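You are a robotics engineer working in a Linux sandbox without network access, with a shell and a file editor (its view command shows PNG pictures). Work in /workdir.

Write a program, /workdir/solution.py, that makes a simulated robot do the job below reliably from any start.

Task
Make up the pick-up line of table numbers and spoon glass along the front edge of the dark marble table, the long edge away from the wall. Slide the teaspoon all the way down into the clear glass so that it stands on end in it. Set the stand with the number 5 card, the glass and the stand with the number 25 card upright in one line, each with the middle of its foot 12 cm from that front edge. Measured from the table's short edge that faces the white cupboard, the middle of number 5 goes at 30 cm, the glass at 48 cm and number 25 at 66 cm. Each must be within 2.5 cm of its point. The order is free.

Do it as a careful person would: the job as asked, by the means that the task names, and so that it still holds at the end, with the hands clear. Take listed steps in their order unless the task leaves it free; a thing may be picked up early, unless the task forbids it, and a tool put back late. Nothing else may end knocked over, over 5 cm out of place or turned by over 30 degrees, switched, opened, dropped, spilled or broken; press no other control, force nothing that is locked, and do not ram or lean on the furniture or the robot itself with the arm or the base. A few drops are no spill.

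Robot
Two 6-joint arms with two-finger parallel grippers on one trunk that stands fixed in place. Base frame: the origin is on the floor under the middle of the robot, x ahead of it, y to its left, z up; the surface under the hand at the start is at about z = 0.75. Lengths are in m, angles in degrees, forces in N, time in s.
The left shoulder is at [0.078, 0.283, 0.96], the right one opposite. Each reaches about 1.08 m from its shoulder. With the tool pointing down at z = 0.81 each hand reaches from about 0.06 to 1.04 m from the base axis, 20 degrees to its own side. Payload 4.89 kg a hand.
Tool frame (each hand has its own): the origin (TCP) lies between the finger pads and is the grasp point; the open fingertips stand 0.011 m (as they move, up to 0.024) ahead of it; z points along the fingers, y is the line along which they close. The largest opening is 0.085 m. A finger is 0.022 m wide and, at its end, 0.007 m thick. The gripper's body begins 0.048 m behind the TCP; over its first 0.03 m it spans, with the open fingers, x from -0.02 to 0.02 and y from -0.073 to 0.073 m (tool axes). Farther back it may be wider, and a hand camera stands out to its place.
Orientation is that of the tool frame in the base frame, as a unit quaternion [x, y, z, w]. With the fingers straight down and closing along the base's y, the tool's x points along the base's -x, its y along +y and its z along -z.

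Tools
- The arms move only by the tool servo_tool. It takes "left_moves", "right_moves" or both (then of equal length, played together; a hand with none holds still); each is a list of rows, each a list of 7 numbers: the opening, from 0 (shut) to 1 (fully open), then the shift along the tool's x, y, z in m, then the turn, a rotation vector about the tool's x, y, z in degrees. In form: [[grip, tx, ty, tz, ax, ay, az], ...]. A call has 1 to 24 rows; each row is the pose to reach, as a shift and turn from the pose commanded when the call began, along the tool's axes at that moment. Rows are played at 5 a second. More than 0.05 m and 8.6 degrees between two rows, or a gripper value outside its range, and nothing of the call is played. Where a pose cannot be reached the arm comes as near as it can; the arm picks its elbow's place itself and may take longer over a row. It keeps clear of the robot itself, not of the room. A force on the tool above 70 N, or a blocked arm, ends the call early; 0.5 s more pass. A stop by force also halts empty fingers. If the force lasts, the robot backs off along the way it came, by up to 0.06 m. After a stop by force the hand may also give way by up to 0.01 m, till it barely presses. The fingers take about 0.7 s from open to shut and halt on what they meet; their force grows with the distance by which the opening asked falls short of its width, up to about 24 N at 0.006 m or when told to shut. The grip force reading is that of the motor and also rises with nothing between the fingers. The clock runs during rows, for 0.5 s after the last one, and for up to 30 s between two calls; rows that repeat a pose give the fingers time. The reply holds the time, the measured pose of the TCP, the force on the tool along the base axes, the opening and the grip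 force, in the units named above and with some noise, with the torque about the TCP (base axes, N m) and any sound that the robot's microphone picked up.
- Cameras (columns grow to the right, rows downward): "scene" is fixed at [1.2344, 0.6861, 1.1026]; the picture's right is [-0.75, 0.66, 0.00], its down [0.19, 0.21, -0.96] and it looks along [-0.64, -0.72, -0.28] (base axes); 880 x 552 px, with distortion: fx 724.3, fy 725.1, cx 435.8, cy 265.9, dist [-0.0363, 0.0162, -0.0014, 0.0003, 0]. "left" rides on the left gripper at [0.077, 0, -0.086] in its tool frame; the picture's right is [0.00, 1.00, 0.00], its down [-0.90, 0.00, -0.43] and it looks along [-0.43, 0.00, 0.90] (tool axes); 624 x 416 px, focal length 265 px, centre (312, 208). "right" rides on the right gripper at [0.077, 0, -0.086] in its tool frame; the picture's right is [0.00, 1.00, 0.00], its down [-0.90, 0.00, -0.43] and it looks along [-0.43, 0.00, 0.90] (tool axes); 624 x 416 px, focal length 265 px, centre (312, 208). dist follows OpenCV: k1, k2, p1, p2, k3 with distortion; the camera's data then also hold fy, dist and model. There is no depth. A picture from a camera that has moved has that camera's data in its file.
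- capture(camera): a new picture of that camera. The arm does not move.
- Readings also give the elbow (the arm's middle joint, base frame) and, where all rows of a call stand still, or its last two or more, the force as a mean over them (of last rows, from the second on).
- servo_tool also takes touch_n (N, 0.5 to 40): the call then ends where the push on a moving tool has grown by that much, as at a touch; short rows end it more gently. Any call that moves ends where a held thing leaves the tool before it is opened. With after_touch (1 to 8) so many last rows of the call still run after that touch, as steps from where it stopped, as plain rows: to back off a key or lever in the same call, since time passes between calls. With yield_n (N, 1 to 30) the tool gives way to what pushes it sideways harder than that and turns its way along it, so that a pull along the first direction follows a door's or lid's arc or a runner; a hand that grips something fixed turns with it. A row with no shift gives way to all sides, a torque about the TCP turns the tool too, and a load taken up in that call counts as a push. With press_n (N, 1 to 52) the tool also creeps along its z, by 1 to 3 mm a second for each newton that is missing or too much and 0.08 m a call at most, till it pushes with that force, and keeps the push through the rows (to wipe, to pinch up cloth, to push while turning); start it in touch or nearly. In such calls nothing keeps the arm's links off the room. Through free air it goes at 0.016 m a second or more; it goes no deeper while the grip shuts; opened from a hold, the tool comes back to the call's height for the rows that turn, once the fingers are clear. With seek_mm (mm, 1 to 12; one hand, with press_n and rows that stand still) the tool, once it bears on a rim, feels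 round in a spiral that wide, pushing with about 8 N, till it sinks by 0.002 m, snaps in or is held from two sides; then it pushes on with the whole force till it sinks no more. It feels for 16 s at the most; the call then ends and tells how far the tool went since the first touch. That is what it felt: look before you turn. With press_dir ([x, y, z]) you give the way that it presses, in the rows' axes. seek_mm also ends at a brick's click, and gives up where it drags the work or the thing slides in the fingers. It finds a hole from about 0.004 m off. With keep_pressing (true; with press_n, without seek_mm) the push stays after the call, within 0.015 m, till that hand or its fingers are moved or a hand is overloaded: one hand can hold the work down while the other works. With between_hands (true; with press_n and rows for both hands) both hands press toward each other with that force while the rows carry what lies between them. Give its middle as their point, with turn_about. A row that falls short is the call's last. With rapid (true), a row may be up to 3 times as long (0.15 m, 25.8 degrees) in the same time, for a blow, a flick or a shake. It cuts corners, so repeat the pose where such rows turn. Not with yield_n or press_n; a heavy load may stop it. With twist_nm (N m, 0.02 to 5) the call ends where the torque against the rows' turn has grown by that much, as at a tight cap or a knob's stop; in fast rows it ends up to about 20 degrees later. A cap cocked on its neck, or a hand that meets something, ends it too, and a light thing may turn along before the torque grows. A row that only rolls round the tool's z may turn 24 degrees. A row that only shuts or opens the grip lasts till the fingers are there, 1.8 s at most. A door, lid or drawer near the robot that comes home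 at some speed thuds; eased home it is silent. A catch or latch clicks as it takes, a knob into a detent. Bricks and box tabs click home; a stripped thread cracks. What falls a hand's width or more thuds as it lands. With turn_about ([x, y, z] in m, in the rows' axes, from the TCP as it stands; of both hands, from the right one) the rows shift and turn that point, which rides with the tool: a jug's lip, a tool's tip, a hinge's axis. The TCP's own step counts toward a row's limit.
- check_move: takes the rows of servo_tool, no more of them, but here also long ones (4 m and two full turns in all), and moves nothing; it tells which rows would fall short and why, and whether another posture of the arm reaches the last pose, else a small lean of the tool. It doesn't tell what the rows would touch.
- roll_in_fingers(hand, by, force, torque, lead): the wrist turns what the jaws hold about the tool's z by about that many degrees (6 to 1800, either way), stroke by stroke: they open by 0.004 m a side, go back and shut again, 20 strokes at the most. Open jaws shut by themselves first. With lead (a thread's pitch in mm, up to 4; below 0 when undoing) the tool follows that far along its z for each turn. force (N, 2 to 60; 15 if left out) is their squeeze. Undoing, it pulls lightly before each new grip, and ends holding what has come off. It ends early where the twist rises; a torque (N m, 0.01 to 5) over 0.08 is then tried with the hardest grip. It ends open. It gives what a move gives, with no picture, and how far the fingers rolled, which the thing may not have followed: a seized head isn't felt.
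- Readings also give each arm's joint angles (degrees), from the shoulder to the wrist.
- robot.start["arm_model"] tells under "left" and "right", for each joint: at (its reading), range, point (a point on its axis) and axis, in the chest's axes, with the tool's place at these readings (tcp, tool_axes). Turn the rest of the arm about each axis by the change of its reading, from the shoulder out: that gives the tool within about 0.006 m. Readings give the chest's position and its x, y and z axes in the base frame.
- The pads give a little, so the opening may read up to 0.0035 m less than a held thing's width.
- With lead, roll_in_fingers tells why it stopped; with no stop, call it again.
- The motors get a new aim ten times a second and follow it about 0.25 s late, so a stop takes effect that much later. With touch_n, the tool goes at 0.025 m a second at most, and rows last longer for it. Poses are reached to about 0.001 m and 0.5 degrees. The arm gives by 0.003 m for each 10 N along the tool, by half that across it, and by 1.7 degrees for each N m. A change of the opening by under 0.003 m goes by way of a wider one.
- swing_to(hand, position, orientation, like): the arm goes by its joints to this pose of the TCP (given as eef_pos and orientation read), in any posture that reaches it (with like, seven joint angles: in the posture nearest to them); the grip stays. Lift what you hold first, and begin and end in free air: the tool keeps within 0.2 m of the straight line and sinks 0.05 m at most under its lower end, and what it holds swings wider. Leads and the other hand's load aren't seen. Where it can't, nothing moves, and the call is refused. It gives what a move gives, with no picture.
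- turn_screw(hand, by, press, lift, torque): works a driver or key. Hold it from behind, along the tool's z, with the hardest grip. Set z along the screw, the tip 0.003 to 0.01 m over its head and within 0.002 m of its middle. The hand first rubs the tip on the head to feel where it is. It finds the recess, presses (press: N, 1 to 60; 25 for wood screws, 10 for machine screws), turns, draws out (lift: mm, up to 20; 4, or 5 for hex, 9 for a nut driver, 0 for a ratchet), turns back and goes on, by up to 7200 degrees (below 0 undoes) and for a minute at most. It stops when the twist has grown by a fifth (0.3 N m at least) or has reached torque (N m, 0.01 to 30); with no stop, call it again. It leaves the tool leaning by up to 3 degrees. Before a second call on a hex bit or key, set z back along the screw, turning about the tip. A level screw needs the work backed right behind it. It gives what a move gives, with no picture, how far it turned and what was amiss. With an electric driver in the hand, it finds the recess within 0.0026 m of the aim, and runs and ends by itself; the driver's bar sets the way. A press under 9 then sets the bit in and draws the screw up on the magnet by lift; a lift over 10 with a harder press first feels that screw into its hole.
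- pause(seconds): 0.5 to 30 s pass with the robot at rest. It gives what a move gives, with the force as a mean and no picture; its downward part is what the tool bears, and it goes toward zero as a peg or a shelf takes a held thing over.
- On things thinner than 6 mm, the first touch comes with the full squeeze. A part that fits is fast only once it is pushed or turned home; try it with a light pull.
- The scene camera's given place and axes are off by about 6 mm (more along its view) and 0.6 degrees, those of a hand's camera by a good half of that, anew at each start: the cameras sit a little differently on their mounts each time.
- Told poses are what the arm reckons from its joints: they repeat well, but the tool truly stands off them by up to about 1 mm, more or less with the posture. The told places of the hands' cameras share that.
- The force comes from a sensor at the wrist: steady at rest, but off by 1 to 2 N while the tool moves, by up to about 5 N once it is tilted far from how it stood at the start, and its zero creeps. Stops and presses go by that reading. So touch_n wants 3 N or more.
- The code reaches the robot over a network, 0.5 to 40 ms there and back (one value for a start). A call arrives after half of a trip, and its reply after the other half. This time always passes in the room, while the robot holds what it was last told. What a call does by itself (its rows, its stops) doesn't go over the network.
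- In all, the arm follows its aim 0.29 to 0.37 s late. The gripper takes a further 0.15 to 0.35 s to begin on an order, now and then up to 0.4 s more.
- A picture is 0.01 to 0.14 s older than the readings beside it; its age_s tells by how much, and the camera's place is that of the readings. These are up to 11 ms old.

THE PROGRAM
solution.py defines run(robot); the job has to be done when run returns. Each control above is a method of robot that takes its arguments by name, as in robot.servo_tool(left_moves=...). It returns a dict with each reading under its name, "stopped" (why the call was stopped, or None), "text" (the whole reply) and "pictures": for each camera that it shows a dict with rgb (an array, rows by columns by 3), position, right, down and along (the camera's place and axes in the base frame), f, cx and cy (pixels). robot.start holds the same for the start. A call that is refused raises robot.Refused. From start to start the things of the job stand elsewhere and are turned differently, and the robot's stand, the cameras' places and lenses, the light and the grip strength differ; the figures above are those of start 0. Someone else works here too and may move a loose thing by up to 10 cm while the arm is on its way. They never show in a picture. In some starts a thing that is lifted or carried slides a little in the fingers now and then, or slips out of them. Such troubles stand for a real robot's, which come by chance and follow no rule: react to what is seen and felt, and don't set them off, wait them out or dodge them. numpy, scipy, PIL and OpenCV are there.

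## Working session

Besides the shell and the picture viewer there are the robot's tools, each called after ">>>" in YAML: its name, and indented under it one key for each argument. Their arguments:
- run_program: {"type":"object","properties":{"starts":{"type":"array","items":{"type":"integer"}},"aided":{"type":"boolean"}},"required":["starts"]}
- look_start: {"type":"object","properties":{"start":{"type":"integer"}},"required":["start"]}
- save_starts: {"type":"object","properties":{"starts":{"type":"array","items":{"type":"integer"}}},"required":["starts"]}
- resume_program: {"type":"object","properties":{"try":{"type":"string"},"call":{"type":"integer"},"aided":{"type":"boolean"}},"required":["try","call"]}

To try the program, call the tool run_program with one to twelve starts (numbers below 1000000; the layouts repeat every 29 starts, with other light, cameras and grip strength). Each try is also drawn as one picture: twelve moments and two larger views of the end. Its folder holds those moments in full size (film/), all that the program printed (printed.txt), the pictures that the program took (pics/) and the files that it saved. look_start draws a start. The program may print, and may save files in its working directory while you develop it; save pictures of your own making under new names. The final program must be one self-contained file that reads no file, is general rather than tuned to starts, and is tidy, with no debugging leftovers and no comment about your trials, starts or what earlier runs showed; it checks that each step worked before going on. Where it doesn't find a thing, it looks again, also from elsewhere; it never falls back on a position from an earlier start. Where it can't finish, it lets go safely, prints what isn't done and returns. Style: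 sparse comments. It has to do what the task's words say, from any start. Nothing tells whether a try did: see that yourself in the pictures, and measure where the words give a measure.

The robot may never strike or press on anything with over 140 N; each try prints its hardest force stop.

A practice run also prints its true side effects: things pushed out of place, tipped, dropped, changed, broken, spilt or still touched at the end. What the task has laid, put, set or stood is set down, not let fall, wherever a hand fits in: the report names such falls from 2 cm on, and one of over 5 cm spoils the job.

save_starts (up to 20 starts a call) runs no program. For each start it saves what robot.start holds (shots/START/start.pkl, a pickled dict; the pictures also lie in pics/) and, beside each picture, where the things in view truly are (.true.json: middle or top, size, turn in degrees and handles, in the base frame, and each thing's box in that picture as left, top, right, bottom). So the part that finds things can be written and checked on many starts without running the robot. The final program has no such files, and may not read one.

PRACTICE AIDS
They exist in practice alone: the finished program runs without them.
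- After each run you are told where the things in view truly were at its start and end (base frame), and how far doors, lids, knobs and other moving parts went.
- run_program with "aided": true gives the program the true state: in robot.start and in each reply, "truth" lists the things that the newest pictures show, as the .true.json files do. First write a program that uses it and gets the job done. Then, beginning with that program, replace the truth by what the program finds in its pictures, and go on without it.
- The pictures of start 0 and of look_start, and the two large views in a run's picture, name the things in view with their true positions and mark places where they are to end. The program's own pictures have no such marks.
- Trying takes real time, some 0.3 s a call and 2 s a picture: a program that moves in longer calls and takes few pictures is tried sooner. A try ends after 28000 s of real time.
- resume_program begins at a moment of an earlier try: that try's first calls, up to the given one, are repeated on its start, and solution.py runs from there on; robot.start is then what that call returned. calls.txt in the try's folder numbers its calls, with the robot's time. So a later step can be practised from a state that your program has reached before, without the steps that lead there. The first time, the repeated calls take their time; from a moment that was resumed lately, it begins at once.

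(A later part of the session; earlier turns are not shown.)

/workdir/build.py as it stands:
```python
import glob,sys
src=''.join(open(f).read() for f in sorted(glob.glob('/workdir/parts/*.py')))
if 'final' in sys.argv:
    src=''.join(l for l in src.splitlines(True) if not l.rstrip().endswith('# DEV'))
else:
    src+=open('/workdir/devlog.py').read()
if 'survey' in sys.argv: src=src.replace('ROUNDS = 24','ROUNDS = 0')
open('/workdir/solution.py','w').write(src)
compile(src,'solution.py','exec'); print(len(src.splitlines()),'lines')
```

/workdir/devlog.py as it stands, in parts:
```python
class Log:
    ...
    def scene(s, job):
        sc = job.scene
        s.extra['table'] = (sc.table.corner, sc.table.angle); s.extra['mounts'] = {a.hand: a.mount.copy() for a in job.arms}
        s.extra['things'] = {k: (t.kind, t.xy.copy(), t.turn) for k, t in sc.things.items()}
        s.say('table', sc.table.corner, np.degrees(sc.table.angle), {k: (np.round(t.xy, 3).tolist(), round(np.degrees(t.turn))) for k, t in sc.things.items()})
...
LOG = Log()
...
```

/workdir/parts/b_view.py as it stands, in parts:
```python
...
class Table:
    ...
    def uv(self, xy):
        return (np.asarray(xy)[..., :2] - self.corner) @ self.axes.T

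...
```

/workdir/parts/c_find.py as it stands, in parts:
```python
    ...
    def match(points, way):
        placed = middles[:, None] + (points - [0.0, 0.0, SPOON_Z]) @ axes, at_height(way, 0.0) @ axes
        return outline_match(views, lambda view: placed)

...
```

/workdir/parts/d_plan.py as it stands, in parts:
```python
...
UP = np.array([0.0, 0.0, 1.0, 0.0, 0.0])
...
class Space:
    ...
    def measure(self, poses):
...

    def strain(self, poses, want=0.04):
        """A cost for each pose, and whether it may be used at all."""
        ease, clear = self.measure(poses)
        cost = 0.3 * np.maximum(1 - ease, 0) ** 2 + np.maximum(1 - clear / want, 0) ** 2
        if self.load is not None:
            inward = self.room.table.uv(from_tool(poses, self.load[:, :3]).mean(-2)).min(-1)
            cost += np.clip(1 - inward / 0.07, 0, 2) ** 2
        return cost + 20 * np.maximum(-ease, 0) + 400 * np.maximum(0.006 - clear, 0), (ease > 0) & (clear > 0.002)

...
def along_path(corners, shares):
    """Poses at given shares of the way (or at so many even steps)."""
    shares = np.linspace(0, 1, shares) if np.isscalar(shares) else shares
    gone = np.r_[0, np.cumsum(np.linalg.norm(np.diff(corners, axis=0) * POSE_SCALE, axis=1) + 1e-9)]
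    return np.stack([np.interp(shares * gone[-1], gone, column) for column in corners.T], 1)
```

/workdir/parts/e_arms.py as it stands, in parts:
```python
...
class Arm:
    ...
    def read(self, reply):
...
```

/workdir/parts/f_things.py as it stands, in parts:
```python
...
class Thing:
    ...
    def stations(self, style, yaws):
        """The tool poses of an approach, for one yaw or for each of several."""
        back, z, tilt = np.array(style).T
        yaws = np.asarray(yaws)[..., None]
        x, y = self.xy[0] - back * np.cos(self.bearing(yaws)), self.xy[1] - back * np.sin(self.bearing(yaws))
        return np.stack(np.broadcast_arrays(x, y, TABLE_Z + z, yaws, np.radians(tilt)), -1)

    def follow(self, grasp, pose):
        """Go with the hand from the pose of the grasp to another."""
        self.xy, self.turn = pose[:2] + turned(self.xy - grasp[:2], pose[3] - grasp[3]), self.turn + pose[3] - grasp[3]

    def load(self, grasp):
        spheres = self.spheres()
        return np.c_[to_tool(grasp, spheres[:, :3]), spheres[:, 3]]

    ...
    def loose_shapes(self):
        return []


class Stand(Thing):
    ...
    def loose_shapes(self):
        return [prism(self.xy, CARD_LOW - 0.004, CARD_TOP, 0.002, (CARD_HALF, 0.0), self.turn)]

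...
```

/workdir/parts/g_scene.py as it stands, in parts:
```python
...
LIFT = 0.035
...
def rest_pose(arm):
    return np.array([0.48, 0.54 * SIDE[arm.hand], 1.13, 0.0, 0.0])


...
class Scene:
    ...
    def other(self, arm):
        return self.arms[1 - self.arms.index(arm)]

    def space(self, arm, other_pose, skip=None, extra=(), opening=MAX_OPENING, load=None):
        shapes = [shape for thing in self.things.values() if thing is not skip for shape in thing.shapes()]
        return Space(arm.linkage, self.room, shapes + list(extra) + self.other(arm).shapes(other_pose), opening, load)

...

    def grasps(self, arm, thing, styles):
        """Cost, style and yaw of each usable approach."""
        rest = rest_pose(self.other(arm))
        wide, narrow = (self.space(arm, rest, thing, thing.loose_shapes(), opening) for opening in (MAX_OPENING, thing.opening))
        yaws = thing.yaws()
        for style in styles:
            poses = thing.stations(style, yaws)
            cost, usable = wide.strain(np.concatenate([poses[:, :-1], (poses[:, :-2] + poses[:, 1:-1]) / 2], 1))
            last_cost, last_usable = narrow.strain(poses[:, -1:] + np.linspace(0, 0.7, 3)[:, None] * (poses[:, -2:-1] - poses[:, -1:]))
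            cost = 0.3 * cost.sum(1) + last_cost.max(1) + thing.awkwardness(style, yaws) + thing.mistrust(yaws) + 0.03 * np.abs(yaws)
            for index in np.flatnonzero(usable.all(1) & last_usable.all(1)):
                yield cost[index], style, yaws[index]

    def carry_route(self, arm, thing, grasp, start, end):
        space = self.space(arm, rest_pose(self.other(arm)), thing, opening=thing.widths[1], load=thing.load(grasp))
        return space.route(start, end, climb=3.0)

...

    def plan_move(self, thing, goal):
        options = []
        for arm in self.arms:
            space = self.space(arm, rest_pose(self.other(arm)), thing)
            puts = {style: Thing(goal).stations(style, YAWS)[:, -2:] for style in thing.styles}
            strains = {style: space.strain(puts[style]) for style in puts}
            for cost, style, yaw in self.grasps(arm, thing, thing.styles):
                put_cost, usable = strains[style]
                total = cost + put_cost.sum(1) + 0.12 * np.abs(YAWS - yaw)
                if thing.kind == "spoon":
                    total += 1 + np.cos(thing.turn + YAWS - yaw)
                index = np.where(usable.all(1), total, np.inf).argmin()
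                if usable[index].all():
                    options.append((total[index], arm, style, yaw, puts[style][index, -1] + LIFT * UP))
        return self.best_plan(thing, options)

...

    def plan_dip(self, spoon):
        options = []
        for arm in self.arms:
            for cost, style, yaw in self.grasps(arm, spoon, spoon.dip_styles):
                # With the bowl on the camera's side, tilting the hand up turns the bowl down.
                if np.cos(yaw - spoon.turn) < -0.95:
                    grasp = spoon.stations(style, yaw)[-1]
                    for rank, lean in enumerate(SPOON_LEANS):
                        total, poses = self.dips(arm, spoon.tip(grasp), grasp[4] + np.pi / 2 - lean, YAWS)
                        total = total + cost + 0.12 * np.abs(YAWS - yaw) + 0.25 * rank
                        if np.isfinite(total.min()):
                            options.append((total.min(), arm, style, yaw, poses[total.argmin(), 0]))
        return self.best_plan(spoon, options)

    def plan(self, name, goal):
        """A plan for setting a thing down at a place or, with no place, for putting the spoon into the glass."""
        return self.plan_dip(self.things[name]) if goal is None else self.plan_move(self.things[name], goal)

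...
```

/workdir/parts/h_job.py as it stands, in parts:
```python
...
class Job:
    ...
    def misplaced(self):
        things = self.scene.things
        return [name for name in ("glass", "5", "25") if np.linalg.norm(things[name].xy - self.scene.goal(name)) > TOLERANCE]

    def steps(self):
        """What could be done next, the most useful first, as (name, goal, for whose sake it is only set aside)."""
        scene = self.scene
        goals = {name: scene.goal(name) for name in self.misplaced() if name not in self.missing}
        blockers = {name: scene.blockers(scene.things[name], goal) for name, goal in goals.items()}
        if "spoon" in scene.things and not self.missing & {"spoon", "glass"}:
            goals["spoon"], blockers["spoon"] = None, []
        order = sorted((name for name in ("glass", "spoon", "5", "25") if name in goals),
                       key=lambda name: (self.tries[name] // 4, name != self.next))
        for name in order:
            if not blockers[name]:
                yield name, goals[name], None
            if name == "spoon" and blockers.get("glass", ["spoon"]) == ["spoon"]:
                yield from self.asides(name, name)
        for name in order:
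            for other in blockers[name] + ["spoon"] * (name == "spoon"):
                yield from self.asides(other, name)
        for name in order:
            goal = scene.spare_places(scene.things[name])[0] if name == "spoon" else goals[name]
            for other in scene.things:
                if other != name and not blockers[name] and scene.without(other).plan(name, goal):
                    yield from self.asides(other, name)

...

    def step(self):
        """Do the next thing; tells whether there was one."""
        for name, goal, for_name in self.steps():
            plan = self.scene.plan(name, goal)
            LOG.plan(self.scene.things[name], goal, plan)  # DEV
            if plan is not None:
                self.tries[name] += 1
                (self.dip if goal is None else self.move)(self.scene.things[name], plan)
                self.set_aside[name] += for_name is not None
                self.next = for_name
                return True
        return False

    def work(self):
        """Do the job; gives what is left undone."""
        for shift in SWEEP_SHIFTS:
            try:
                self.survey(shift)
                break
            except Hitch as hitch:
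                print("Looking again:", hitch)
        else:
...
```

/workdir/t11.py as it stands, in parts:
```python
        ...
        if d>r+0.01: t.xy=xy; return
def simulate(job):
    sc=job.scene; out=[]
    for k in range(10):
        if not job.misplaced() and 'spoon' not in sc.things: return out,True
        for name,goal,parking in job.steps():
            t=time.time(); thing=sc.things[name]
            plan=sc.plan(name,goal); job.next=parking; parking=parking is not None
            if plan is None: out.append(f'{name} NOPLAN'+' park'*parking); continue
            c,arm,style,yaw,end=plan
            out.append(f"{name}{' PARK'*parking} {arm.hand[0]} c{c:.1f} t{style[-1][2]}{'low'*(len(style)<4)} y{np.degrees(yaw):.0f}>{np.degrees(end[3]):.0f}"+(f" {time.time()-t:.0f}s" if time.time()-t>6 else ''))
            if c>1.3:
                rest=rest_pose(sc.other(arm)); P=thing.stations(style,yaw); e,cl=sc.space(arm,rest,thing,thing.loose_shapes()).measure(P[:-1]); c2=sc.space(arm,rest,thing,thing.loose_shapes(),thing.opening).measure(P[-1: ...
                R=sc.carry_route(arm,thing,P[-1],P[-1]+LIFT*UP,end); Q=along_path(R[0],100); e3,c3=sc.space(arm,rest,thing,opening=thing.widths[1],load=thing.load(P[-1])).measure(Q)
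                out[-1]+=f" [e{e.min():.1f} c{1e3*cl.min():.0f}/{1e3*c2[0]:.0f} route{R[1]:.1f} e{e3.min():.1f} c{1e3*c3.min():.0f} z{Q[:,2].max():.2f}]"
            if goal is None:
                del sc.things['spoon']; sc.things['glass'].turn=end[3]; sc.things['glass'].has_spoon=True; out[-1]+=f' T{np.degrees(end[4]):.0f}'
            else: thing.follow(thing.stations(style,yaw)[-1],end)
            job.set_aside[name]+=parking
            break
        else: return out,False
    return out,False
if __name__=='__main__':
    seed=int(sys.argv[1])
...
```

```bash
cd /workdir && python - <<'E'
p='parts/d_plan.py'; s=open(p).read()
s=s.replace("def strain(self, poses, want=0.04):","def strain(self, poses, want=0.04, margin=0.002):")
s=s.replace("(ease > 0) & (clear > 0.002)","(ease > 0) & (clear > margin)")
open(p,'w').write(s)
p='parts/g_scene.py'; s=open(p).read()
s=s.replace("def grasps(self, arm, thing, styles):","def grasps(self, arm, thing, styles, margin):")
s=s.replace('''            cost, usable = wide.strain(np.concatenate([poses[:, :-1], (poses[:, :-2] + poses[:, 1:-1]) / 2], 1))
            last_cost, last_usable = narrow.strain(poses[:, -1:] + np.linspace(0, 0.7, 3)[:, None] * (poses[:, -2:-1] - poses[:, -1:]))
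''','''            approach = np.concatenate([poses[:, :-1], (poses[:, :-2] + poses[:, 1:-1]) / 2], 1)
            last = poses[:, -1:] + np.linspace(0, 0.7, 3)[:, None] * (poses[:, -2:-1] - poses[:, -1:])
            cost, usable = wide.strain(approach, margin=margin)
            last_cost, last_usable = narrow.strain(last, margin=margin)
''')
s=s.replace("def plan_move(self, thing, goal):","def plan_move(self, thing, goal, margin):").replace("thing.styles):","thing.styles, margin):")
s=s.replace("def plan_dip(self, spoon):","def plan_dip(self, spoon, margin):").replace("spoon.dip_styles):","spoon.dip_styles, margin):")
s=s.replace("def plan(self, name, goal):","def plan(self, name, goal, margin):").replace("self.plan_dip(self.things[name]) if goal is None else self.plan_move(self.things[name], goal)","self.plan_dip(self.things[name], margin) if goal is None else self.plan_move(self.things[name], goal, margin)")
open(p,'w').write(s)
p='parts/h_job.py'; s=open(p).read()
s=s.replace("def steps(self):","def steps(self, margin):").replace(".plan(name, goal):",".plan(name, goal, margin):")
a=s.index('    def step(self)'); b=s.index('    def work(self)')
s=s[:a]+'''    def choose(self):
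        for margin in (0.01, 0.002):
            for name, goal, for_name in self.steps(margin):
                plan = self.scene.plan(name, goal, margin)
                LOG.plan(self.scene.things[name], goal, plan)  # DEV
                if plan is not None:
                    return name, goal, for_name, plan
        return None

    def step(self):
        """Do the next thing; tells whether there was one."""
        choice = self.choose()
        if choice is None:
            return False
        name, goal, for_name, plan = choice
        self.tries[name] += 1
        (self.dip if goal is None else self.move)(self.scene.things[name], plan)
        self.set_aside[name] += for_name is not None
        self.next = for_name
        return True

'''+s[b:]
open(p,'w').write(s)
s=open('t11.py').read()
a=s.index('def simulate'); b=s.index("if __name__")
s=s[:a]+'''def simulate(job):
    sc=job.scene; out=[]; LOG.plan=lambda *a:None
    for k in range(12):
        if not job.misplaced() and 'spoon' not in sc.things: return out,True
        t=time.time(); ch=job.choose()
        if ch is None: return out+['STUCK '+str({n:(sc.table.uv(t.xy).round(2).tolist(),round(np.degrees(t.turn))) for n,t in sc.things.items()})],False
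        name,goal,parking,plan=ch; thing=sc.things[name]; job.next=parking; parking=parking is not None
        c,arm,style,yaw,end=plan
        out.append(f"{name}{' PARK'*parking} {arm.hand[0]} c{c:.1f} t{style[-1][2]}{'low'*(len(style)<4)} y{np.degrees(yaw):.0f}>{np.degrees(end[3]):.0f}"+(f" {time.time()-t:.0f}s" if time.time()-t>6 else ''))
        if c>1.5:
            rest=rest_pose(sc.other(arm)); P=thing.stations(style,yaw); e,cl=sc.space(arm,rest,thing,thing.loose_shapes()).measure(P[:-1]); c2=sc.space(arm,rest,thing,thing.loose_shapes(),thing.opening).measure(P[-1:])[1]
            R=sc.carry_route(arm,thing,P[-1],P[-1]+LIFT*UP,end); Q=along_path(R[0],100); e3,c3=sc.space(arm,rest,thing,opening=thing.widths[1],load=thing.load(P[-1])).measure(Q)
            out[-1]+=f" [e{e.min():.1f} c{1e3*cl.min():.0f}/{1e3*c2[0]:.0f} R{R[1]:.1f} e{e3.min():.1f} c{1e3*c3.min():.0f} z{Q[:,2].max():.2f}]"
        if goal is None:
            del sc.things['spoon']; sc.things['glass'].turn=end[3]; sc.things['glass'].has_spoon=True
        else: thing.follow(thing.stations(style,yaw)[-1],end)
        job.set_aside[name]+=parking
    return out,False
'''+s[b:]
open('t11.py','w').write(s)
E
cat > pl.sh <<'E'
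(python t11.py $1 $(seq 0 2 28) > o1.txt 2>&1 & python t11.py $1 $(seq 1 2 28) > o2.txt 2>&1; wait); sort -n o1.txt o2.txt | sed -E 's/( \| )?(5|25|glass|spoon) [lr] c(0\.[0-9]|1\.[0-5]) t[-0-9low]* y[-0-9>]*/./g' | grep -v 'True \.*$'
E
time bash pl.sh 0; echo; bash pl.sh 1; echo; bash pl.sh 2
```

```text
3 True . | spoon l c2.1 t-12low y143>20 [e0.7 c74/36 R0.9 e1.0 c38 z0.98]..
5 True . | spoon PARK l c1.6 t4low y18>10 [e0.1 c12/17 R0.2 e0.3 c17 z0.81]...
15 True .. [e0.2 c38/31 R0.8 e0.4 c38 z0.98]..
22 True . | spoon PARK r c3.0 t4 y110>30 [e1.8 c11/17 R0.6 e0.7 c26 z0.81]...
24 True . | spoon r c2.9 t-12low y-82>-30 [e0.3 c27/10 R0.7 e0.5 c26 z0.98]..
25 True ... | glass r c3.4 t0 y-120>-120 [e1.0 c13/7 R0.8 e1.1 c9 z0.86]
26 True . | spoon r c2.5 t-12low y175>140 [e0.0 c93/36 R0.6 e0.2 c38 z0.98]..

3 False ... | STUCK {'glass': ([0.12, 0.48], 0), 'spoon': ([0.46, 0.7], 323), '5': ([0.12, 0.3], 156), '25': ([0.12, 0.66], 122)}
5 True . | spoon PARK l c0.5 t4 y18>10...
6 True . | spoon PARK l c1.1 t4 y135>10...
11 True . [e0.5 c94/36 R1.0 e1.0 c26 z0.98] | glass l c1.9 t35 y50>50 [e0.7 c14/25 R0.4 e0.8 c15 z0.86]..
15 True . | spoon PARK l c3.9 t20low y-74>-150 [e0.1 c66/35 R0.5 e0.4 c61 z0.81]...
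16 True . | glass l c2.6 t35 y-20>-20 [e0.4 c26/12 R0.5 e0.4 c21 z0.86]..
18 True . | spoon PARK l c1.3 t4low y-58>0...
21 True . | spoon r c1.9 t-4 y37>20 [e1.1 c10/13 R0.6 e2.3 c23 z0.98]..
24 True . | spoon PARK l c2.1 t20 y-90>-10 [e0.6 c12/25 R0.5 e1.6 c32 z0.81]...
25 True . | glass r c2.9 t12 y-10>-10 [e1.6 c18/12 R0.8 e1.4 c7 z0.86]..
26 True . | spoon l c2.9 t-12 y159>80 [e0.0 c93/36 R0.8 e0.0 c38 z0.98]..

2 True . | spoon PARK l c0.5 t4 y64>10...
3 True . | spoon l c1.9 t-12 y143>20 [e0.1 c40/36 R0.9 e0.9 c38 z0.98]..
5 True . | spoon PARK l c0.7 t4low y18>10...
8 True . | spoon PARK l c0.8 t4 y78>10...
9 True . | spoon PARK l c0.5 t4low y22>10...
15 False ... | STUCK {'glass': ([0.12, 0.48], 0), 'spoon': ([0.46, 0.74], 262), '5': ([0.12, 0.3], 100), '25': ([0.12, 0.66], 168)}
19 True .. [e0.5 c83/36 R1.0 e0.5 c38 z0.98]..
20 True . | spoon PARK l c0.3 t4 y26>10...
22 False ... | STUCK {'glass': ([0.12, 0.48], 0), 'spoon': ([0.28, 0.4], 266), '5': ([0.12, 0.3], 154), '25': ([0.12, 0.66], 56)}
23 True . | spoon PARK l c1.8 t20 y25>10 [e2.3 c12/35 R0.2 e2.3 c29 z0.81]...
24 True . | spoon PARK l c3.8 t20low y-66>20 [e0.4 c92/35 R0.5 e0.6 c64 z0.81]...
25 True . | glass r c2.5 t24 y-30>-30 [e1.9 c17/13 R0.7 e1.5 c7 z0.86]..
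26 True . | spoon r c1.7 t-12low y167>140 [e0.2 c36/36 R0.6 e0.5 c36 z0.98]..
real	0m19.595s
user	0m33.693s
sys	0m3.467s
```

```bash
cd /workdir && python build.py && cat > rep.py <<'E'
import sys,glob,re,os
for r in sorted(glob.glob(f'/workdir/runs/{sys.argv[1]}_start*'),key=lambda s:int(s.split('start')[1])):
    if not os.path.exists(r+'/log.txt'): print(r,'no log'); continue
    L=open(r+'/log.txt').read().splitlines(); n=int(r.split('start')[1]); out=[]
    for l in L:
        if l.startswith('PLAN') and 'cost' in l:
            m=re.match(r'PLAN (\w+) .*-> (None|\[.*?\]) cost ([\d.]+) (\w)\w+ tilt (\S+)',l); out.append(f"{'dip' if m[2]=='None' else m[1]}:{m[4]}{m[5]}")
        elif l.startswith('HITCH'): out.append('!'+re.sub(r'stopped in row \d+ \(\w+ hand\): |; the commanded.*','',l[6:]))
        elif l.startswith('CRASH'): out.append('CRASH')
    print(n,f'(L{n%29})',' | '.join(out),L[-1])
E
```

```text
1663 lines
```

>>> run_program:
  starts: [0,2,3,5,9,16,21,22,23,24,25,26]
  aided: true

```text
start 0: the program ran to its end; ended at 236 s after 119 calls; force stops 0; side effects: none; picture: runs/016_start0/film.png
truly, at the start (base frame, m): teaspoon middle [0.728, -0.017, 0.757], turned -119.0 degrees; glass top [0.989, 0.191, 0.762], turned -61.0 degrees; tumbler middle [0.989, 0.191, 0.796], turned -61.0 degrees; dark marble table top [0.951, 0.124, 0.75], turned -90.0 degrees; table number middle [0.633, 0.168, 0.855], turned -158.0 degrees; table number middle [0.721, -0.309, 0.855], turned -180.0 degrees; standing paper napkin middle [0.999, -0.09, 0.84], its own corners [[0.998, -0.058, 0.79], [1.003, -0.122, 0.79], [1.005, -0.132, 0.888], [0.992, -0.049, 0.888]], 8% lying open
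truly, at the end (base frame, m): teaspoon middle [0.73, 0.008, 0.817], turned -131.0 degrees; glass top [0.721, 0.0, 0.762], turned 9.0 degrees; tumbler middle [0.721, 0.0, 0.796], turned 9.0 degrees; dark marble table top [0.951, 0.124, 0.75], turned -90.0 degrees; table number middle [0.721, 0.184, 0.855], turned -159.0 degrees; table number middle [0.722, -0.181, 0.855], turned -180.0 degrees
Done.

start 2: the program ran to its end; ended at 390 s after 214 calls; force stops 0; side effects: none; picture: runs/016_start2/film.png
truly, at the start (base frame, m): teaspoon middle [0.658, 0.345, 0.757], turned -116.0 degrees; glass top [0.75, 0.06, 0.762], turned -35.0 degrees; tumbler middle [0.75, 0.06, 0.796], turned -35.0 degrees; dark marble table top [0.951, 0.124, 0.75], turned -90.0 degrees; table number middle [0.773, 0.437, 0.855], turned 25.0 degrees; table number middle [0.701, -0.28, 0.855], turned -71.0 degrees
truly, at the end (base frame, m): teaspoon middle [0.732, 0.006, 0.817], turned -155.0 degrees; glass top [0.72, 0.001, 0.762], turned -26.0 degrees; tumbler middle [0.72, 0.001, 0.796], turned -26.0 degrees; dark marble table top [0.951, 0.124, 0.75], turned -90.0 degrees; table number middle [0.721, 0.182, 0.855], turned 24.0 degrees; table number middle [0.717, -0.18, 0.855], turned -72.0 degrees
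Looking again: stopped in row 1 (left hand): the held thing left the tool; the commanded pose is now the measured one
Looking again: the glass is not where it was
Looking again: stopped in row 1 (right hand): the held thing left the tool; the commanded pose is now the measured one
Looking again: stopped in row 1 (left hand): the held thing left the tool; the commanded pose is now the measured one
Done.

start 3: the program ran to its end; ended at 242 s after 122 calls; force stops 0; side effects: none; picture: runs/016_start3/film.png
truly, at the start (base frame, m): teaspoon middle [0.973, 0.164, 0.757], turned -38.0 degrees; glass top [0.789, 0.148, 0.762], turned -106.0 degrees; tumbler middle [0.789, 0.148, 0.796], turned -106.0 degrees; dark marble table top [0.901, 0.024, 0.75], turned -90.0 degrees; table number middle [0.679, 0.52, 0.855], turned -48.0 degrees; table number middle [0.609, -0.356, 0.855], turned -25.0 degrees
truly, at the end (base frame, m): teaspoon middle [0.683, -0.093, 0.817], turned -160.0 degrees; glass top [0.671, -0.098, 0.762], turned -106.0 degrees; tumbler middle [0.671, -0.098, 0.796], turned -106.0 degrees; dark marble table top [0.901, 0.024, 0.75], turned -90.0 degrees; table number middle [0.67, 0.081, 0.855], turned -47.0 degrees; table number middle [0.672, -0.28, 0.855], turned -25.0 degrees
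Done.

start 5: the program ran to its end; ended at 278 s after 142 calls; force stops 0; side effects: none; picture: runs/016_start5/film.png
truly, at the start (base frame, m): teaspoon middle [0.876, 0.0, 0.757], turned -162.0 degrees; glass top [0.872, 0.283, 0.762], turned 62.0 degrees; tumbler middle [0.872, 0.283, 0.796], turned 62.0 degrees; dark marble table top [0.901, 0.074, 0.75], turned -90.0 degrees; table number middle [0.75, 0.528, 0.855], turned 58.0 degrees; table number middle [0.79, -0.199, 0.855], turned 90.0 degrees; standing paper napkin middle [0.949, -0.14, 0.84], its own corners [[0.948, -0.108, 0.79], [0.953, -0.172, 0.79], [0.955, -0.182, 0.888], [0.942, -0.099, 0.888]], 8% lying open
truly, at the end (base frame, m): teaspoon middle [0.682, -0.046, 0.817], turned -172.0 degrees; glass top [0.67, -0.049, 0.762], turned 61.0 degrees; tumbler middle [0.67, -0.049, 0.796], turned 61.0 degrees; dark marble table top [0.901, 0.074, 0.75], turned -90.0 degrees; table number middle [0.668, 0.132, 0.855], turned 57.0 degrees; table number middle [0.67, -0.23, 0.855], turned 90.0 degrees
truly, parts that move: spray bottle trigger turns from 0 (shut) to 20 (open) degrees: -0 at the start, -0 to -0 on the way, -0 at the end
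Done.

start 9: the program ran to its end; ended at 227 s after 117 calls; force stops 0; side effects: none; picture: runs/016_start9/film.png
truly, at the start (base frame, m): teaspoon middle [0.849, 0.168, 0.757], turned -158.0 degrees; glass top [0.732, 0.058, 0.762], turned 166.0 degrees; tumbler middle [0.732, 0.058, 0.796], turned 166.0 degrees; dark marble table top [0.851, 0.124, 0.75], turned -90.0 degrees; table number middle [0.623, 0.453, 0.855], turned 180.0 degrees; table number middle [0.651, -0.277, 0.855], turned 17.0 degrees; standing paper napkin middle [0.899, -0.09, 0.84], its own corners [[0.898, -0.058, 0.79], [0.903, -0.122, 0.79], [0.905, -0.132, 0.888], [0.892, -0.049, 0.888]], 8% lying open
truly, at the end (base frame, m): teaspoon middle [0.632, 0.004, 0.817], turned -170.0 degrees; glass top [0.62, 0.001, 0.762], turned 166.0 degrees; tumbler middle [0.62, 0.001, 0.796], turned 166.0 degrees; dark marble table top [0.851, 0.124, 0.75], turned -90.0 degrees; table number middle [0.618, 0.182, 0.855], turned 180.0 degrees; table number middle [0.618, -0.179, 0.855], turned 17.0 degrees
truly, parts that move: spray bottle trigger turns from 0 (shut) to 20 (open) degrees: -0 at the start, -0 to -0 on the way, -0 at the end
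Done.

start 16: the program ran to its end; ended at 269 s after 144 calls; force stops 0; side effects: none; picture: runs/016_start16/film.png
truly, at the start (base frame, m): teaspoon middle [0.61, 0.005, 0.757], turned -166.0 degrees; glass top [0.992, 0.125, 0.762], turned -31.0 degrees; tumbler middle [0.992, 0.125, 0.796], turned -31.0 degrees; dark marble table top [0.851, 0.024, 0.75], turned -90.0 degrees; table number middle [0.679, 0.33, 0.855], turned 56.0 degrees; table number middle [0.624, -0.381, 0.855], turned -76.0 degrees; standing paper napkin middle [0.899, -0.19, 0.84], its own corners [[0.898, -0.158, 0.79], [0.903, -0.222, 0.79], [0.905, -0.232, 0.888], [0.892, -0.149, 0.888]], 8% lying open; full napkin box middle [0.9, -0.19, 0.785], turned -82.0 degrees; open paper napkin middle [0.89, -0.43, 0.751], its own corners [[0.793, -0.318, 0.75], [0.778, -0.527, 0.75], [0.987, -0.542, 0.75], [1.002, -0.333, 0.75]], 100% lying open; full napkin box base middle [0.9, -0.19, 0.757], turned -82.0 degrees
truly, at the end (base frame, m): teaspoon middle [0.805, 0.237, 0.757], turned -171.0 degrees; glass top [1.073, 0.122, 0.762], turned -28.0 degrees; tumbler middle [1.073, 0.122, 0.796], turned -28.0 degrees; dark marble table top [0.851, 0.024, 0.75], turned -90.0 degrees; table number middle [0.62, 0.082, 0.855], turned 57.0 degrees; table number middle [0.619, -0.277, 0.855], turned -77.0 degrees
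truly, parts that move: spray bottle trigger turns from 0 (shut) to 20 (open) degrees: -0 at the start, -0 to -0 on the way, -0 at the end
Looking again: the glass is not where it was
Looking again: stopped in row 3 (left hand): the held thing left the tool; the commanded pose is now the measured one
Not done: glass is not seen at its place

start 21: the program ran to its end; ended at 222 s after 117 calls; force stops 0; side effects: none; picture: runs/016_start21/film.png
truly, at the start (base frame, m): teaspoon middle [0.627, 0.16, 0.757], turned -151.0 degrees; glass top [0.797, -0.128, 0.762], turned 108.0 degrees; tumbler middle [0.797, -0.128, 0.796], turned 108.0 degrees; dark marble table top [0.901, 0.124, 0.75], turned -90.0 degrees; table number middle [0.693, 0.312, 0.855], turned 37.0 degrees; table number middle [0.665, -0.336, 0.855], turned -152.0 degrees
truly, at the end (base frame, m): teaspoon middle [0.682, 0.007, 0.817], turned -172.0 degrees; glass top [0.67, 0.004, 0.762], turned 108.0 degrees; tumbler middle [0.67, 0.004, 0.796], turned 108.0 degrees; dark marble table top [0.901, 0.124, 0.75], turned -90.0 degrees; table number middle [0.671, 0.183, 0.855], turned 37.0 degrees; table number middle [0.67, -0.176, 0.855], turned -134.0 degrees
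truly, parts that move: spray bottle trigger turns from 0 (shut) to 20 (open) degrees: -0 at the start, -0 to -0 on the way, -0 at the end
Done.

start 22: the program ran to its end; ended at 289 s after 142 calls; force stops 0; side effects: none; picture: runs/016_start22/film.png
truly, at the start (base frame, m): teaspoon middle [0.777, -0.067, 0.757], turned -94.0 degrees; glass top [0.886, 0.169, 0.762], turned -92.0 degrees; tumbler middle [0.886, 0.169, 0.796], turned -92.0 degrees; dark marble table top [0.901, 0.074, 0.75], turned -90.0 degrees; table number middle [0.64, 0.515, 0.855], turned 57.0 degrees; table number middle [0.76, -0.382, 0.855], turned -26.0 degrees
truly, at the end (base frame, m): teaspoon middle [0.686, -0.048, 0.817], turned -170.0 degrees; glass top [0.673, -0.049, 0.762], turned -92.0 degrees; tumbler middle [0.673, -0.049, 0.796], turned -92.0 degrees; dark marble table top [0.901, 0.074, 0.75], turned -90.0 degrees; table number middle [0.672, 0.132, 0.855], turned 57.0 degrees; table number middle [0.67, -0.229, 0.855], turned -26.0 degrees
truly, parts that move: spray bottle trigger turns from 0 (shut) to 20 (open) degrees: -0 at the start, -0 to -0 on the way, -0 at the end
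Done.

start 23: the program ran to its end; ended at 228 s after 117 calls; force stops 0; side effects: none; picture: runs/016_start23/film.png
truly, at the start (base frame, m): teaspoon middle [0.636, 0.269, 0.757], turned -155.0 degrees; glass top [0.895, 0.268, 0.762], turned -58.0 degrees; tumbler middle [0.895, 0.268, 0.796], turned -58.0 degrees; dark marble table top [0.901, 0.124, 0.75], turned -90.0 degrees; table number middle [0.618, 0.507, 0.855], turned -59.0 degrees; table number middle [0.783, -0.315, 0.855], turned 106.0 degrees
truly, at the end (base frame, m): teaspoon middle [0.683, -0.002, 0.817], turned -174.0 degrees; glass top [0.67, 0.0, 0.762], turned -54.0 degrees; tumbler middle [0.67, 0.0, 0.796], turned -54.0 degrees; dark marble table top [0.901, 0.124, 0.75], turned -90.0 degrees; table number middle [0.673, 0.182, 0.855], turned -80.0 degrees; table number middle [0.668, -0.18, 0.855], turned 107.0 degrees
truly, parts that move: spray bottle trigger turns from 0 (shut) to 20 (open) degrees: -0 at the start, -0 to -0 on the way, -0 at the end
Done.

start 24: the program ran to its end; ended at 292 s after 148 calls; force stops 0; side effects: none; picture: runs/016_start24/film.png
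truly, at the start (base frame, m): teaspoon middle [0.878, 0.0, 0.757], turned 90.0 degrees; glass top [0.913, 0.277, 0.762], turned 20.0 degrees; tumbler middle [0.913, 0.277, 0.796], turned 20.0 degrees; dark marble table top [0.951, 0.074, 0.75], turned -90.0 degrees; table number middle [0.838, 0.542, 0.855], turned 14.0 degrees; table number middle [0.83, -0.149, 0.855], turned -83.0 degrees; standing paper napkin middle [0.999, -0.14, 0.84], its own corners [[0.998, -0.108, 0.79], [1.003, -0.172, 0.79], [1.005, -0.182, 0.888], [0.992, -0.099, 0.888]], 8% lying open
truly, at the end (base frame, m): teaspoon middle [0.731, -0.061, 0.817], turned 143.0 degrees; glass top [0.721, -0.053, 0.762], turned 20.0 degrees; tumbler middle [0.721, -0.053, 0.796], turned 20.0 degrees; dark marble table top [0.951, 0.074, 0.75], turned -90.0 degrees; table number middle [0.717, 0.13, 0.855], turned 17.0 degrees; table number middle [0.719, -0.232, 0.855], turned -93.0 degrees
Looking again: the glass is not where it was
Done.

start 25: the program ran to its end; ended at 267 s after 127 calls; force stops 0; side effects: none; picture: runs/016_start25/film.png
truly, at the start (base frame, m): teaspoon middle [0.418, -0.058, 0.757], turned 105.0 degrees; glass top [0.834, -0.129, 0.762], turned 98.0 degrees; tumbler middle [0.834, -0.129, 0.796], turned 98.0 degrees; dark marble table top [0.651, 0.024, 0.75], turned -90.0 degrees; table number middle [0.47, 0.469, 0.855], turned -146.0 degrees; table number middle [0.482, -0.385, 0.855], turned -38.0 degrees; standing paper napkin middle [0.699, -0.19, 0.84], its own corners [[0.698, -0.158, 0.79], [0.703, -0.222, 0.79], [0.705, -0.232, 0.888], [0.692, -0.148, 0.888]], 8% lying open; open paper napkin middle [0.69, -0.43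, 0.751], its own corners [[0.593, -0.318, 0.75], [0.578, -0.527, 0.75], [0.787, -0.542, 0.75], [0.802, -0.333, 0.75]], 100% lying open; full napkin box middle [0.7, -0.19, 0.785], turned -82.0 degrees; boxed napkin stack middle [0.7, -0.19, 0.772]; napkin box middle [0.836, 0.357, 0.78], turned -95.0 degrees; full napkin box base middle [0.7, -0.19, 0.757], turned -82.0 degrees; sponge middle [0.91, -0.36, 0.766]; spray bottle middle [0.94, -0.51, 0.885], turned 110.0 degrees; pepper shaker middle [0.93, -0.22, 0.794], turned -90.0 degrees; salt shaker middle [0.92, -0.15, 0.794], turned -90.0 degrees
truly, at the end (base frame, m): teaspoon middle [0.421, -0.113, 0.817], turned 107.0 degrees; glass top [0.42, -0.1, 0.762], turned 96.0 degrees; tumbler middle [0.42, -0.1, 0.796], turned 96.0 degrees; dark marble table top [0.651, 0.024, 0.75], turned -90.0 degrees; table number middle [0.424, 0.092, 0.855], turned 176.0 degrees; table number middle [0.422, -0.277, 0.855], turned -38.0 degrees; open paper napkin middle [0.69, -0.43, 0.751], its own corners [[0.593, -0.318, 0.75], [0.578, -0.527, 0.75], [0.787, -0.542, 0.75], [0.802, -0.333, 0.75]], 100% lying open
truly, parts that move: spray bottle trigger turns from 0 (shut) to 20 (open) degrees: -0 at the start, -0 to -0 on the way, -0 at the end
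Done.

start 26: the program ran to its end; ended at 352 s after 176 calls; force stops 0; side effects: none; picture: runs/016_start26/film.png
truly, at the start (base frame, m): teaspoon middle [0.833, 0.15, 0.757], turned -14.0 degrees; glass top [0.692, -0.077, 0.762], turned -117.0 degrees; tumbler middle [0.692, -0.077, 0.796], turned -117.0 degrees; dark marble table top [0.851, 0.124, 0.75], turned -90.0 degrees; table number middle [0.565, 0.539, 0.855], turned 19.0 degrees; table number middle [0.672, -0.435, 0.855], turned 158.0 degrees; standing paper napkin middle [0.899, -0.09, 0.84], its own corners [[0.898, -0.058, 0.79], [0.903, -0.122, 0.79], [0.905, -0.132, 0.888], [0.892, -0.049, 0.888]], 8% lying open; full napkin box middle [0.9, -0.09, 0.785], turned -82.0 degrees; open paper napkin middle [0.89, -0.33, 0.751], its own corners [[0.793, -0.218, 0.75], [0.778, -0.427, 0.75], [0.987, -0.442, 0.75], [1.002, -0.233, 0.75]], 100% lying open
truly, at the end (base frame, m): teaspoon middle [0.612, 0.008, 0.817], turned -43.0 degrees; glass top [0.621, -0.001, 0.762], turned -118.0 degrees; tumbler middle [0.621, -0.001, 0.796], turned -118.0 degrees; dark marble table top [0.851, 0.124, 0.75], turned -90.0 degrees; table number middle [0.619, 0.182, 0.855], turned 18.0 degrees; table number middle [0.62, -0.18, 0.855], turned 160.0 degrees
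truly, parts that move: spray bottle trigger turns from 0 (shut) to 20 (open) degrees: -0 at the start, -0 to -0 on the way, -0 at the end
Looking again: the glass is not where it was
Looking again: the spoon does not sit right in the fingers
Done.
```

```bash
cd /workdir && python rep.py 016; grep -v "^  t\|^ view\|TRUTH table n" runs/016_start16/log.txt | cut -c1-170 | sed -n 4,80p
```

```text
0 (L0) dip:l-4 | glass:l24 | stand:r55 | stand:l55 real 221
2 (L2) glass:l0 | !the held thing left the tool | glass:l0 | !the glass is not where it was | glass:r0 | !the held thing left the tool | glass:r0 | dip:l-4 | !the held thing left the tool | dip:l-4 | stand:r55 | stand:l55 real 341
3 (L3) glass:l0 | dip:l-12 | stand:r55 | stand:l55 real 227
5 (L5) glass:l0 | spoon:l4 | dip:l-4 | stand:r55 | stand:l55 real 265
9 (L9) glass:r0 | dip:l-4 | stand:r55 | stand:l55 real 214
16 (L16) glass:l24 | !the glass is not where it was | stand:l55 | stand:l55 | spoon:l12 | !the held thing left the tool real 257
21 (L21) glass:r0 | dip:l-4 | stand:r55 | stand:l55 real 206
22 (L22) glass:l0 | spoon:r12 | dip:l-4 | stand:r55 | stand:l55 real 277
23 (L23) glass:l0 | dip:l-4 | stand:r55 | stand:l55 real 213
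24 (L24) glass:l0 | !the glass is not where it was | glass:l12 | dip:r-12 | stand:r65 | stand:l55 real 263
25 (L25) dip:l-4 | stand:l55 | stand:l55 | glass:r0 real 254
26 (L26) glass:r0 | !the glass is not where it was | glass:r0 | dip:l-4 | !the spoon does not sit right in the fingers | dip:r-12 | stand:r55 | stand:l55 real 317
 cardturn s0.61 new 58 old 56 true 56.0
card 0.6089688933508892 [np.float64(0.22384567918194986)]
card 0.7439204279519951 [np.float64(-0.6727642966280523)]
table [ 0.501      -0.57722564] -5.76280849774471e-16 {'glass': ([0.991, 0.125], 0), 'spoon': ([0.612, 0.007], 194), '5': ([0.625, -0.38], 104), '25': ([0.679, 0.331], 58
PLAN glass [0.991 0.125] -> [ 0.621 -0.097] cost 0.73 left tilt 24 yaw -20 -> [-20.  24.] real 58
 found glass shows  [0.59 off 1.3 err [0.3 0.8]]
TRUTH tumbler [0.992, 0.125, 0.796] -> [1.056, 0.122, 0.796] yaw -28.0 tilt 0 tcp-dist 0.12 w0.085
 found glass shows  [0.10 off 10.7 err [-55.2  -2.7]]
HITCH the glass is not where it was
TRUTH tumbler [1.056, 0.122, 0.796] -> [1.073, 0.122, 0.796] yaw -28.0 tilt 0 tcp-dist 0.32 w0.085
 found glass shows  [0.11 off 10.3 err [-72.9  10.6]]
 found glass spot  [0.38 off 83.1 err [ 2.3 -0.2]] [0.19 off 220.8 err [-116.   221.8]]
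 found glass shows  [0.47 off 2.5 err [2.3 2.3]]
leaning 0.35 155
 found glass shows  [0.48 off 3.2 err [-0.8  3.2]]
leaning 0.39 101
 found glass shows  [0.47 off 3.1 err [1.4 1. ]]
leaning 0.49 106
 found stand shows  [0.58 off 0.7 err [1.4 1.2]]
 cardturn s0.60 new 104 old 104 true 104.0
 found stand shows  [0.49 off 0.5 err [0.5 1.4]]
 cardturn s0.62 new 56 old 58 true 56.0
PLAN glass [1.074 0.123] -> [ 0.621 -0.097] None real 84
PLAN stand [ 0.625 -0.38 ] -> [ 0.621 -0.277] cost 0.21 left tilt 55 yaw -10 -> [-10.  55.] real 84
 found stand shows  [0.54 off 1.6 err [ 0.9 -0.3]]
 found stand shows  [0.66 off 1.3 err [ 2.2 -0.1]]
 found stand shows  [0.67 off 0.7 err [ 2.9 -0.3]]
 found stand shows  [0.56 off 1.5 err [0.8 0.1]]
 cardturn s0.50 new 102 old 104 true 103.0
PLAN glass [1.074 0.123] -> [ 0.621 -0.097] None real 114
PLAN stand [0.68  0.331] -> [0.621 0.083] cost 0.32 left tilt 55 yaw -40 -> [-40.  55.] real 114
 found stand shows  [0.52 off 0.7 err [-0.2  1.4]]
 found stand shows  [0.55 off 1.2 err [0.5 0.4]]
 found stand shows  [0.64 off 0.2 err [0.7 0.4]]
 found stand shows  [0.52 off 0.7 err [0.7 1.4]]
 cardturn s0.57 new 56 old 56 true 57.0
PLAN glass [1.074 0.123] -> [ 0.621 -0.097] None real 143
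PLAN glass [1.074 0.123] -> [ 0.621 -0.097] None real 143
 found glass shows  [0.48 off 1.0 err [ 1.1 -0. ]]
leaning 0.46 131
 found glass shows  [0.49 off 1.8 err [-0.6 -0.5]]
leaning 0.4 232
 found glass shows  [0.46 off 4.7 err [-1.9  4. ]]
leaning 0.38 92
 found glass shows  [0.47 off 4.6 err [2.1 1.8]]
leaning 0.41 209
 found spoon shows  [0.05 off 2.5 err [464.7 116.4] 167.7deg]
 found spoon spot  [0.23 off 34.6 err [461.1  84.4] -25.7deg] [0.21 off 93.4 err [544.  168.9] -15.4deg]
 found spoon shows  [0.05 off 3.6 err [468.7 118.1] 165.7deg]
 found spoon spot  [0.24 off 200.3 err [513.5 313.1] 69.9deg] [0.20 off 30.0 err [479.8 145. ] -51.6deg]
 found spoon shows  [0.04 off 0.7 err [464.4 119. ] 170.4deg]
 found spoon spot  [0.38 off 477.3 err [2.3 1.9] 0.3deg] [0.23 off 380.7 err [372.3 488. ] 74.6deg]
 found spoon shows  [0.44 off 1.1 err [3.4 2.1] 0.7deg]
 found stand shows  [0.53 off 1.8 err [2.1 1.4]]
 cardturn s0.59 new 104 old 102 true 103.0
 found stand shows  [0.55 off 1.9 err [2.2 2.5]]
 cardturn s0.66 new 56 old 56 true 57.0
PLAN glass [1.075 0.124] -> [ 0.621 -0.097] None real 204
PLAN spoon [0.613 0.007] -> None None real 204
PLAN spoon [0.613 0.007] -> [0.801 0.203] cost 3.63 left tilt 12 yaw 39 -> [30. 12.] real 204
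 found spoon shows  [0.55 off 2.0 err [2.  0.7] 0.4deg]
 found spoon shows  [0.55 off 0.2 err [1.9 0.8] 0.4deg]
 found spoon shows  [0.54 off 0.4 err [1.5 0.6] 0.4deg]
stopped in row 3 (left hand): the held thing left the tool; the commanded pose is now the measured one
HITCH stopped in row 3 (left hand): the held thing left the tool; the commanded pose is now the measured one
TRUTH teaspoon [0.61, 0.005, 0.757] -> [0.805, 0.237, 0.757] yaw -171.0 tilt 18 tcp-dist 0.31 w0.085
 found glass shows  [0.49 off 0.9 err [2.8 1.3]]
leaning 0.47 152
 found glass shows  [0.49 off 1.5 err [1.3 1.3]]
leaning 0.51 107
 found glass shows  [0.46 off 3.3 err [-1.1 -0.9]]
leaning 0.31 151
 found stand shows  [0.58 off 0.6 err [1.8 0.9]]
 cardturn s0.60 new 104 old 104 true 103.0
 found stand shows  [0.62 off 0.7 err [1.7 3. ]]
 cardturn s0.63 new 58 old 56 true 57.0
PLAN glass [1.072 0.121] -> [ 0.621 -0.097] None real 254
```

```bash
cd /workdir && grep -n -B6 -A5 "TRUTH tumbler \[0.992" runs/016_start16/log.txt | cut -c1-150; for s in 2 24 26; do echo == $s; grep "TRUTH t[ue]\|HITCH\|held\|leaning" runs/016_start$s/log.txt | cut -c1-120; done; grep -h leaning runs/016_start{0,3,5,9,21,22,23,25}/log.txt | tr '\n' ' '; grep -h "^held" runs/016_start{0,3,5,9,21,22,23,25}/log.txt | tr '\n' ' '
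```

```text
37-PLAN glass [0.991 0.125] -> [ 0.621 -0.097] cost 0.73 left tilt 24 yaw -20 -> [-20.  24.] real 58
38-  t43.3 l 0.9449 0.1396 0.9980 y-20.5 t24.0 w0.0853 g0.1 F[0.0, -0.6, -0.6] M[0.08, -0.03, 0.04]   
39- view 13 left
40- found glass shows  [0.59 off 1.3 err [0.3 0.8]]
41-  t45.4 l 0.9918 0.1259 0.8999 y-20.0 t23.9 w0.0853 g0.0 F[0.1, -0.7, 0.2] M[0.12, 0.04, 0.02]   
42- view 14 left
43:TRUTH tumbler [0.992, 0.125, 0.796] -> [1.056, 0.122, 0.796] yaw -28.0 tilt 0 tcp-dist 0.12 w0.085
44- found glass shows  [0.10 off 10.7 err [-55.2  -2.7]]
45-  t46.8 l 0.9918 0.1259 0.9000 y-20.0 t23.9 w0.0853 g0.1 F[0.0, -1.1, -0.3] M[0.16, -0.02, 0.04]   
46-  t48.6 l 0.9447 0.1394 0.9981 y-20.0 t23.9 w0.0853 g0.1 F[0.4, -0.8, -0.6] M[0.12, 0.02, 0.02]   
47-HITCH the glass is not where it was
48-  t50.5 l 0.8520 0.1775 1.0202 y-20.4 t20.0 w0.0853 g0.0 F[0.1, -0.9, -0.2] M[0.15, -0.01, 0.01]   
== 2
  t50.9 l 0.7507 0.0590 0.8596 y-0.2 t0.1 w0.0666 g0.0 F[-0.8, -0.4, -0.1] M[0.06, -0.1, -0.01]  stopped in row 1 (left 
stopped in row 1 (left hand): the held thing left the tool; the commanded pose is now the measured one
HITCH stopped in row 1 (left hand): the held thing left the tool; the commanded pose is now the measured one
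leaning 0.11 280
TRUTH tumbler [0.75, 0.06, 0.796] -> [0.687, 0.013, 0.796] yaw -28.0 tilt 0 tcp-dist 0.11 w0.085
HITCH the glass is not where it was
leaning 0.11 85
  t124.8 r 0.6872 0.0135 0.8597 y-0.1 t0.1 w0.0666 g0.0 F[-0.8, 0.2, 1.5] M[-0.08, -0.03, -0.05]  stopped in row 1 (righ
stopped in row 1 (right hand): the held thing left the tool; the commanded pose is now the measured one
HITCH stopped in row 1 (right hand): the held thing left the tool; the commanded pose is now the measured one
leaning 0.12 342
TRUTH tumbler [0.687, 0.013, 0.796] -> [0.72, 0.001, 0.796] yaw -26.0 tilt 0 tcp-dist 0.22 w0.085
TRUTH teaspoon [0.658, 0.345, 0.757] -> [0.661, 0.351, 0.758] yaw -116.0 tilt 5 tcp-dist 0.06 w0.004
held 0.33 [ 0.0892 -0.0004  0.0653] swing 24.4
  t207.9 l 0.6720 0.3713 0.8097 y64.1 t-4.1 w0.0000 g34.8 F[0.2, -0.3, -0.9] M[0.03, 0.03, -0.01]  stopped in row 1 (lef
stopped in row 1 (left hand): the held thing left the tool; the commanded pose is now the measured one
HITCH stopped in row 1 (left hand): the held thing left the tool; the commanded pose is now the measured one
leaning 0.1 311
TRUTH teaspoon [0.661, 0.351, 0.758] -> [0.662, 0.351, 0.792] yaw -116.0 tilt 8 tcp-dist 0.03 w0.008
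held 0.4 [ 0.0965 -0.001   0.0226] swing -0.6
TRUTH teaspoon [0.662, 0.351, 0.792] -> [0.721, 0.001, 0.947] yaw -160.0 tilt 72 tcp-dist 0.03 w0.008
held 0.4 [0.097  0.0005 0.0245] swing 0.6
TRUTH teaspoon [0.721, 0.001, 0.947] -> [0.708, -0.005, 0.921] yaw -160.0 tilt 71 tcp-dist 0.03 w0.008
TRUTH teaspoon [0.708, -0.005, 0.921] -> [0.732, 0.006, 0.817] yaw -155.0 tilt 53 tcp-dist 0.20 w0.085
leaning 0.5 25
leaning 0.35 22
leaning 0.37 23
leaning 0.58 24
== 24
TRUTH tumbler [0.913, 0.277, 0.796] -> [0.971, 0.305, 0.796] yaw 19.0 tilt 0 tcp-dist 0.10 w0.085
HITCH the glass is not where it was
leaning 0.38 89
leaning 0.44 202
leaning 0.4 257
leaning 0.48 150
TRUTH tumbler [0.971, 0.305, 0.796] -> [0.721, -0.053, 0.796] yaw 20.0 tilt 0 tcp-dist 0.22 w0.085
TRUTH teaspoon [0.878, 0.0, 0.757] -> [0.874, -0.001, 0.792] yaw 97.0 tilt 8 tcp-dist 0.03 w0.008
held 0.39 [0.0917 0.003  0.0359] swing -1.9
TRUTH teaspoon [0.874, -0.001, 0.792] -> [0.726, -0.053, 0.946] yaw 144.0 tilt 73 tcp-dist 0.03 w0.008
held 0.35 [0.0929 0.0018 0.0374] swing -1.1
TRUTH teaspoon [0.726, -0.053, 0.946] -> [0.712, -0.048, 0.923] yaw 145.0 tilt 73 tcp-dist 0.03 w0.008
TRUTH teaspoon [0.712, -0.048, 0.923] -> [0.731, -0.061, 0.817] yaw 143.0 tilt 54 tcp-dist 0.20 w0.085
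leaning 0.53 327
leaning 0.33 323
leaning 0.54 324
leaning 0.27 317
leaning 0.5 324
== 26
TRUTH tumbler [0.692, -0.077, 0.796] -> [0.628, -0.073, 0.796] yaw -118.0 tilt 0 tcp-dist 0.12 w0.085
HITCH the glass is not where it was
TRUTH tumbler [0.628, -0.073, 0.796] -> [0.614, -0.072, 0.796] yaw -118.0 tilt 0 tcp-dist 0.24 w0.085
leaning 0.07 321
TRUTH tumbler [0.614, -0.072, 0.796] -> [0.621, -0.001, 0.796] yaw -118.0 tilt 0 tcp-dist 0.22 w0.085
TRUTH teaspoon [0.833, 0.15, 0.757] -> [0.832, 0.147, 0.795] yaw -12.0 tilt 91 tcp-dist 0.03 w0.003
held 0.15 [ 0.074  -0.0066  0.0837] swing 38.1
HITCH the spoon does not sit right in the fingers
TRUTH teaspoon [0.832, 0.147, 0.795] -> [0.835, 0.153, 0.757] yaw -1.0 tilt 18 tcp-dist 0.37 w0.085
leaning 0.11 320
TRUTH teaspoon [0.835, 0.153, 0.757] -> [0.835, 0.153, 0.792] yaw 0.0 tilt 16 tcp-dist 0.03 w0.008
held 0.27 [ 0.0917 -0.0013  0.033 ] swing -3.1
TRUTH teaspoon [0.835, 0.153, 0.792] -> [0.615, 0.002, 0.947] yaw -33.0 tilt 74 tcp-dist 0.03 w0.008
held 0.29 [ 0.0929 -0.0029  0.0364] swing -1.1
TRUTH teaspoon [0.615, 0.002, 0.947] -> [0.625, -0.011, 0.922] yaw -33.0 tilt 74 tcp-dist 0.03 w0.008
TRUTH teaspoon [0.625, -0.011, 0.922] -> [0.612, 0.008, 0.817] yaw -43.0 tilt 55 tcp-dist 0.20 w0.085
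leaning 0.42 134
leaning 0.49 131
leaning 0.41 132
leaning 0.54 134
leaning 0.59 338 leaning 0.52 91 leaning 0.55 342 leaning 0.41 41 leaning 0.54 44 leaning 0.5 19 leaning 0.4 21 leaning 0.61 19 leaning 0.31 16 leaning 0.42 17 leaning 0.37 12 leaning 0.5 12 leaning 0.37 9 leaning 0.6 13 leaning 0.44 15 leaning 0.39 11 leaning 0.61 13 leaning 0.47 9 leaning 0.35 6 leaning 0.53 8 leaning 0.3 12 leaning 0.62 10 leaning 0.41 11 leaning 0.63 4 leaning 0.4 4 leaning 0.57 3 leaning 0.42 354 leaning 0.6 4 leaning 0.44 -1 leaning 0.54 290 leaning 0.48 286 leaning 0.48 285 leaning 0.65 282 held 0.38 [0.0964 0.     0.0231] swing -0.6 held 0.43 [0.0969 0.0018 0.0251] swing 0.6 held 0.33 [0.0935 0.0001 0.0366] swing -1.1 held 0.35 [ 0.0925 -0.0003  0.0383] swing 0.0 held 0.47 [0.0965 0.0001 0.0221] swing -1.1 held 0.45 [0.0969 0.     0.024 ] swing 0.0 held 0.42 [ 0.0964 -0.0004  0.0217] swing -1.1 held 0.38 [ 0.0962 -0.0004  0.0236] swing 0.0 held 0.45 [0.0964 0.0008 0.0219] swing -1.1 held 0.38 [0.0976 0.001  0.0253] swing 0.8 held 0.46 [ 0.0963 -0.0002  0.0235] swing 0.0 held 0.42 [ 0.0972 -0.0005  0.0249] swing 0.8 held 0.46 [0.0969 0.0001 0.0228] swing -0.6 held 0.42 [0.098  0.0004 0.0249] swing 0.6 held 0.45 [ 0.0957 -0.0002  0.0226] swing -1.1 held 0.34 [0.0966 0.0007 0.0223] swing -1.4 
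```

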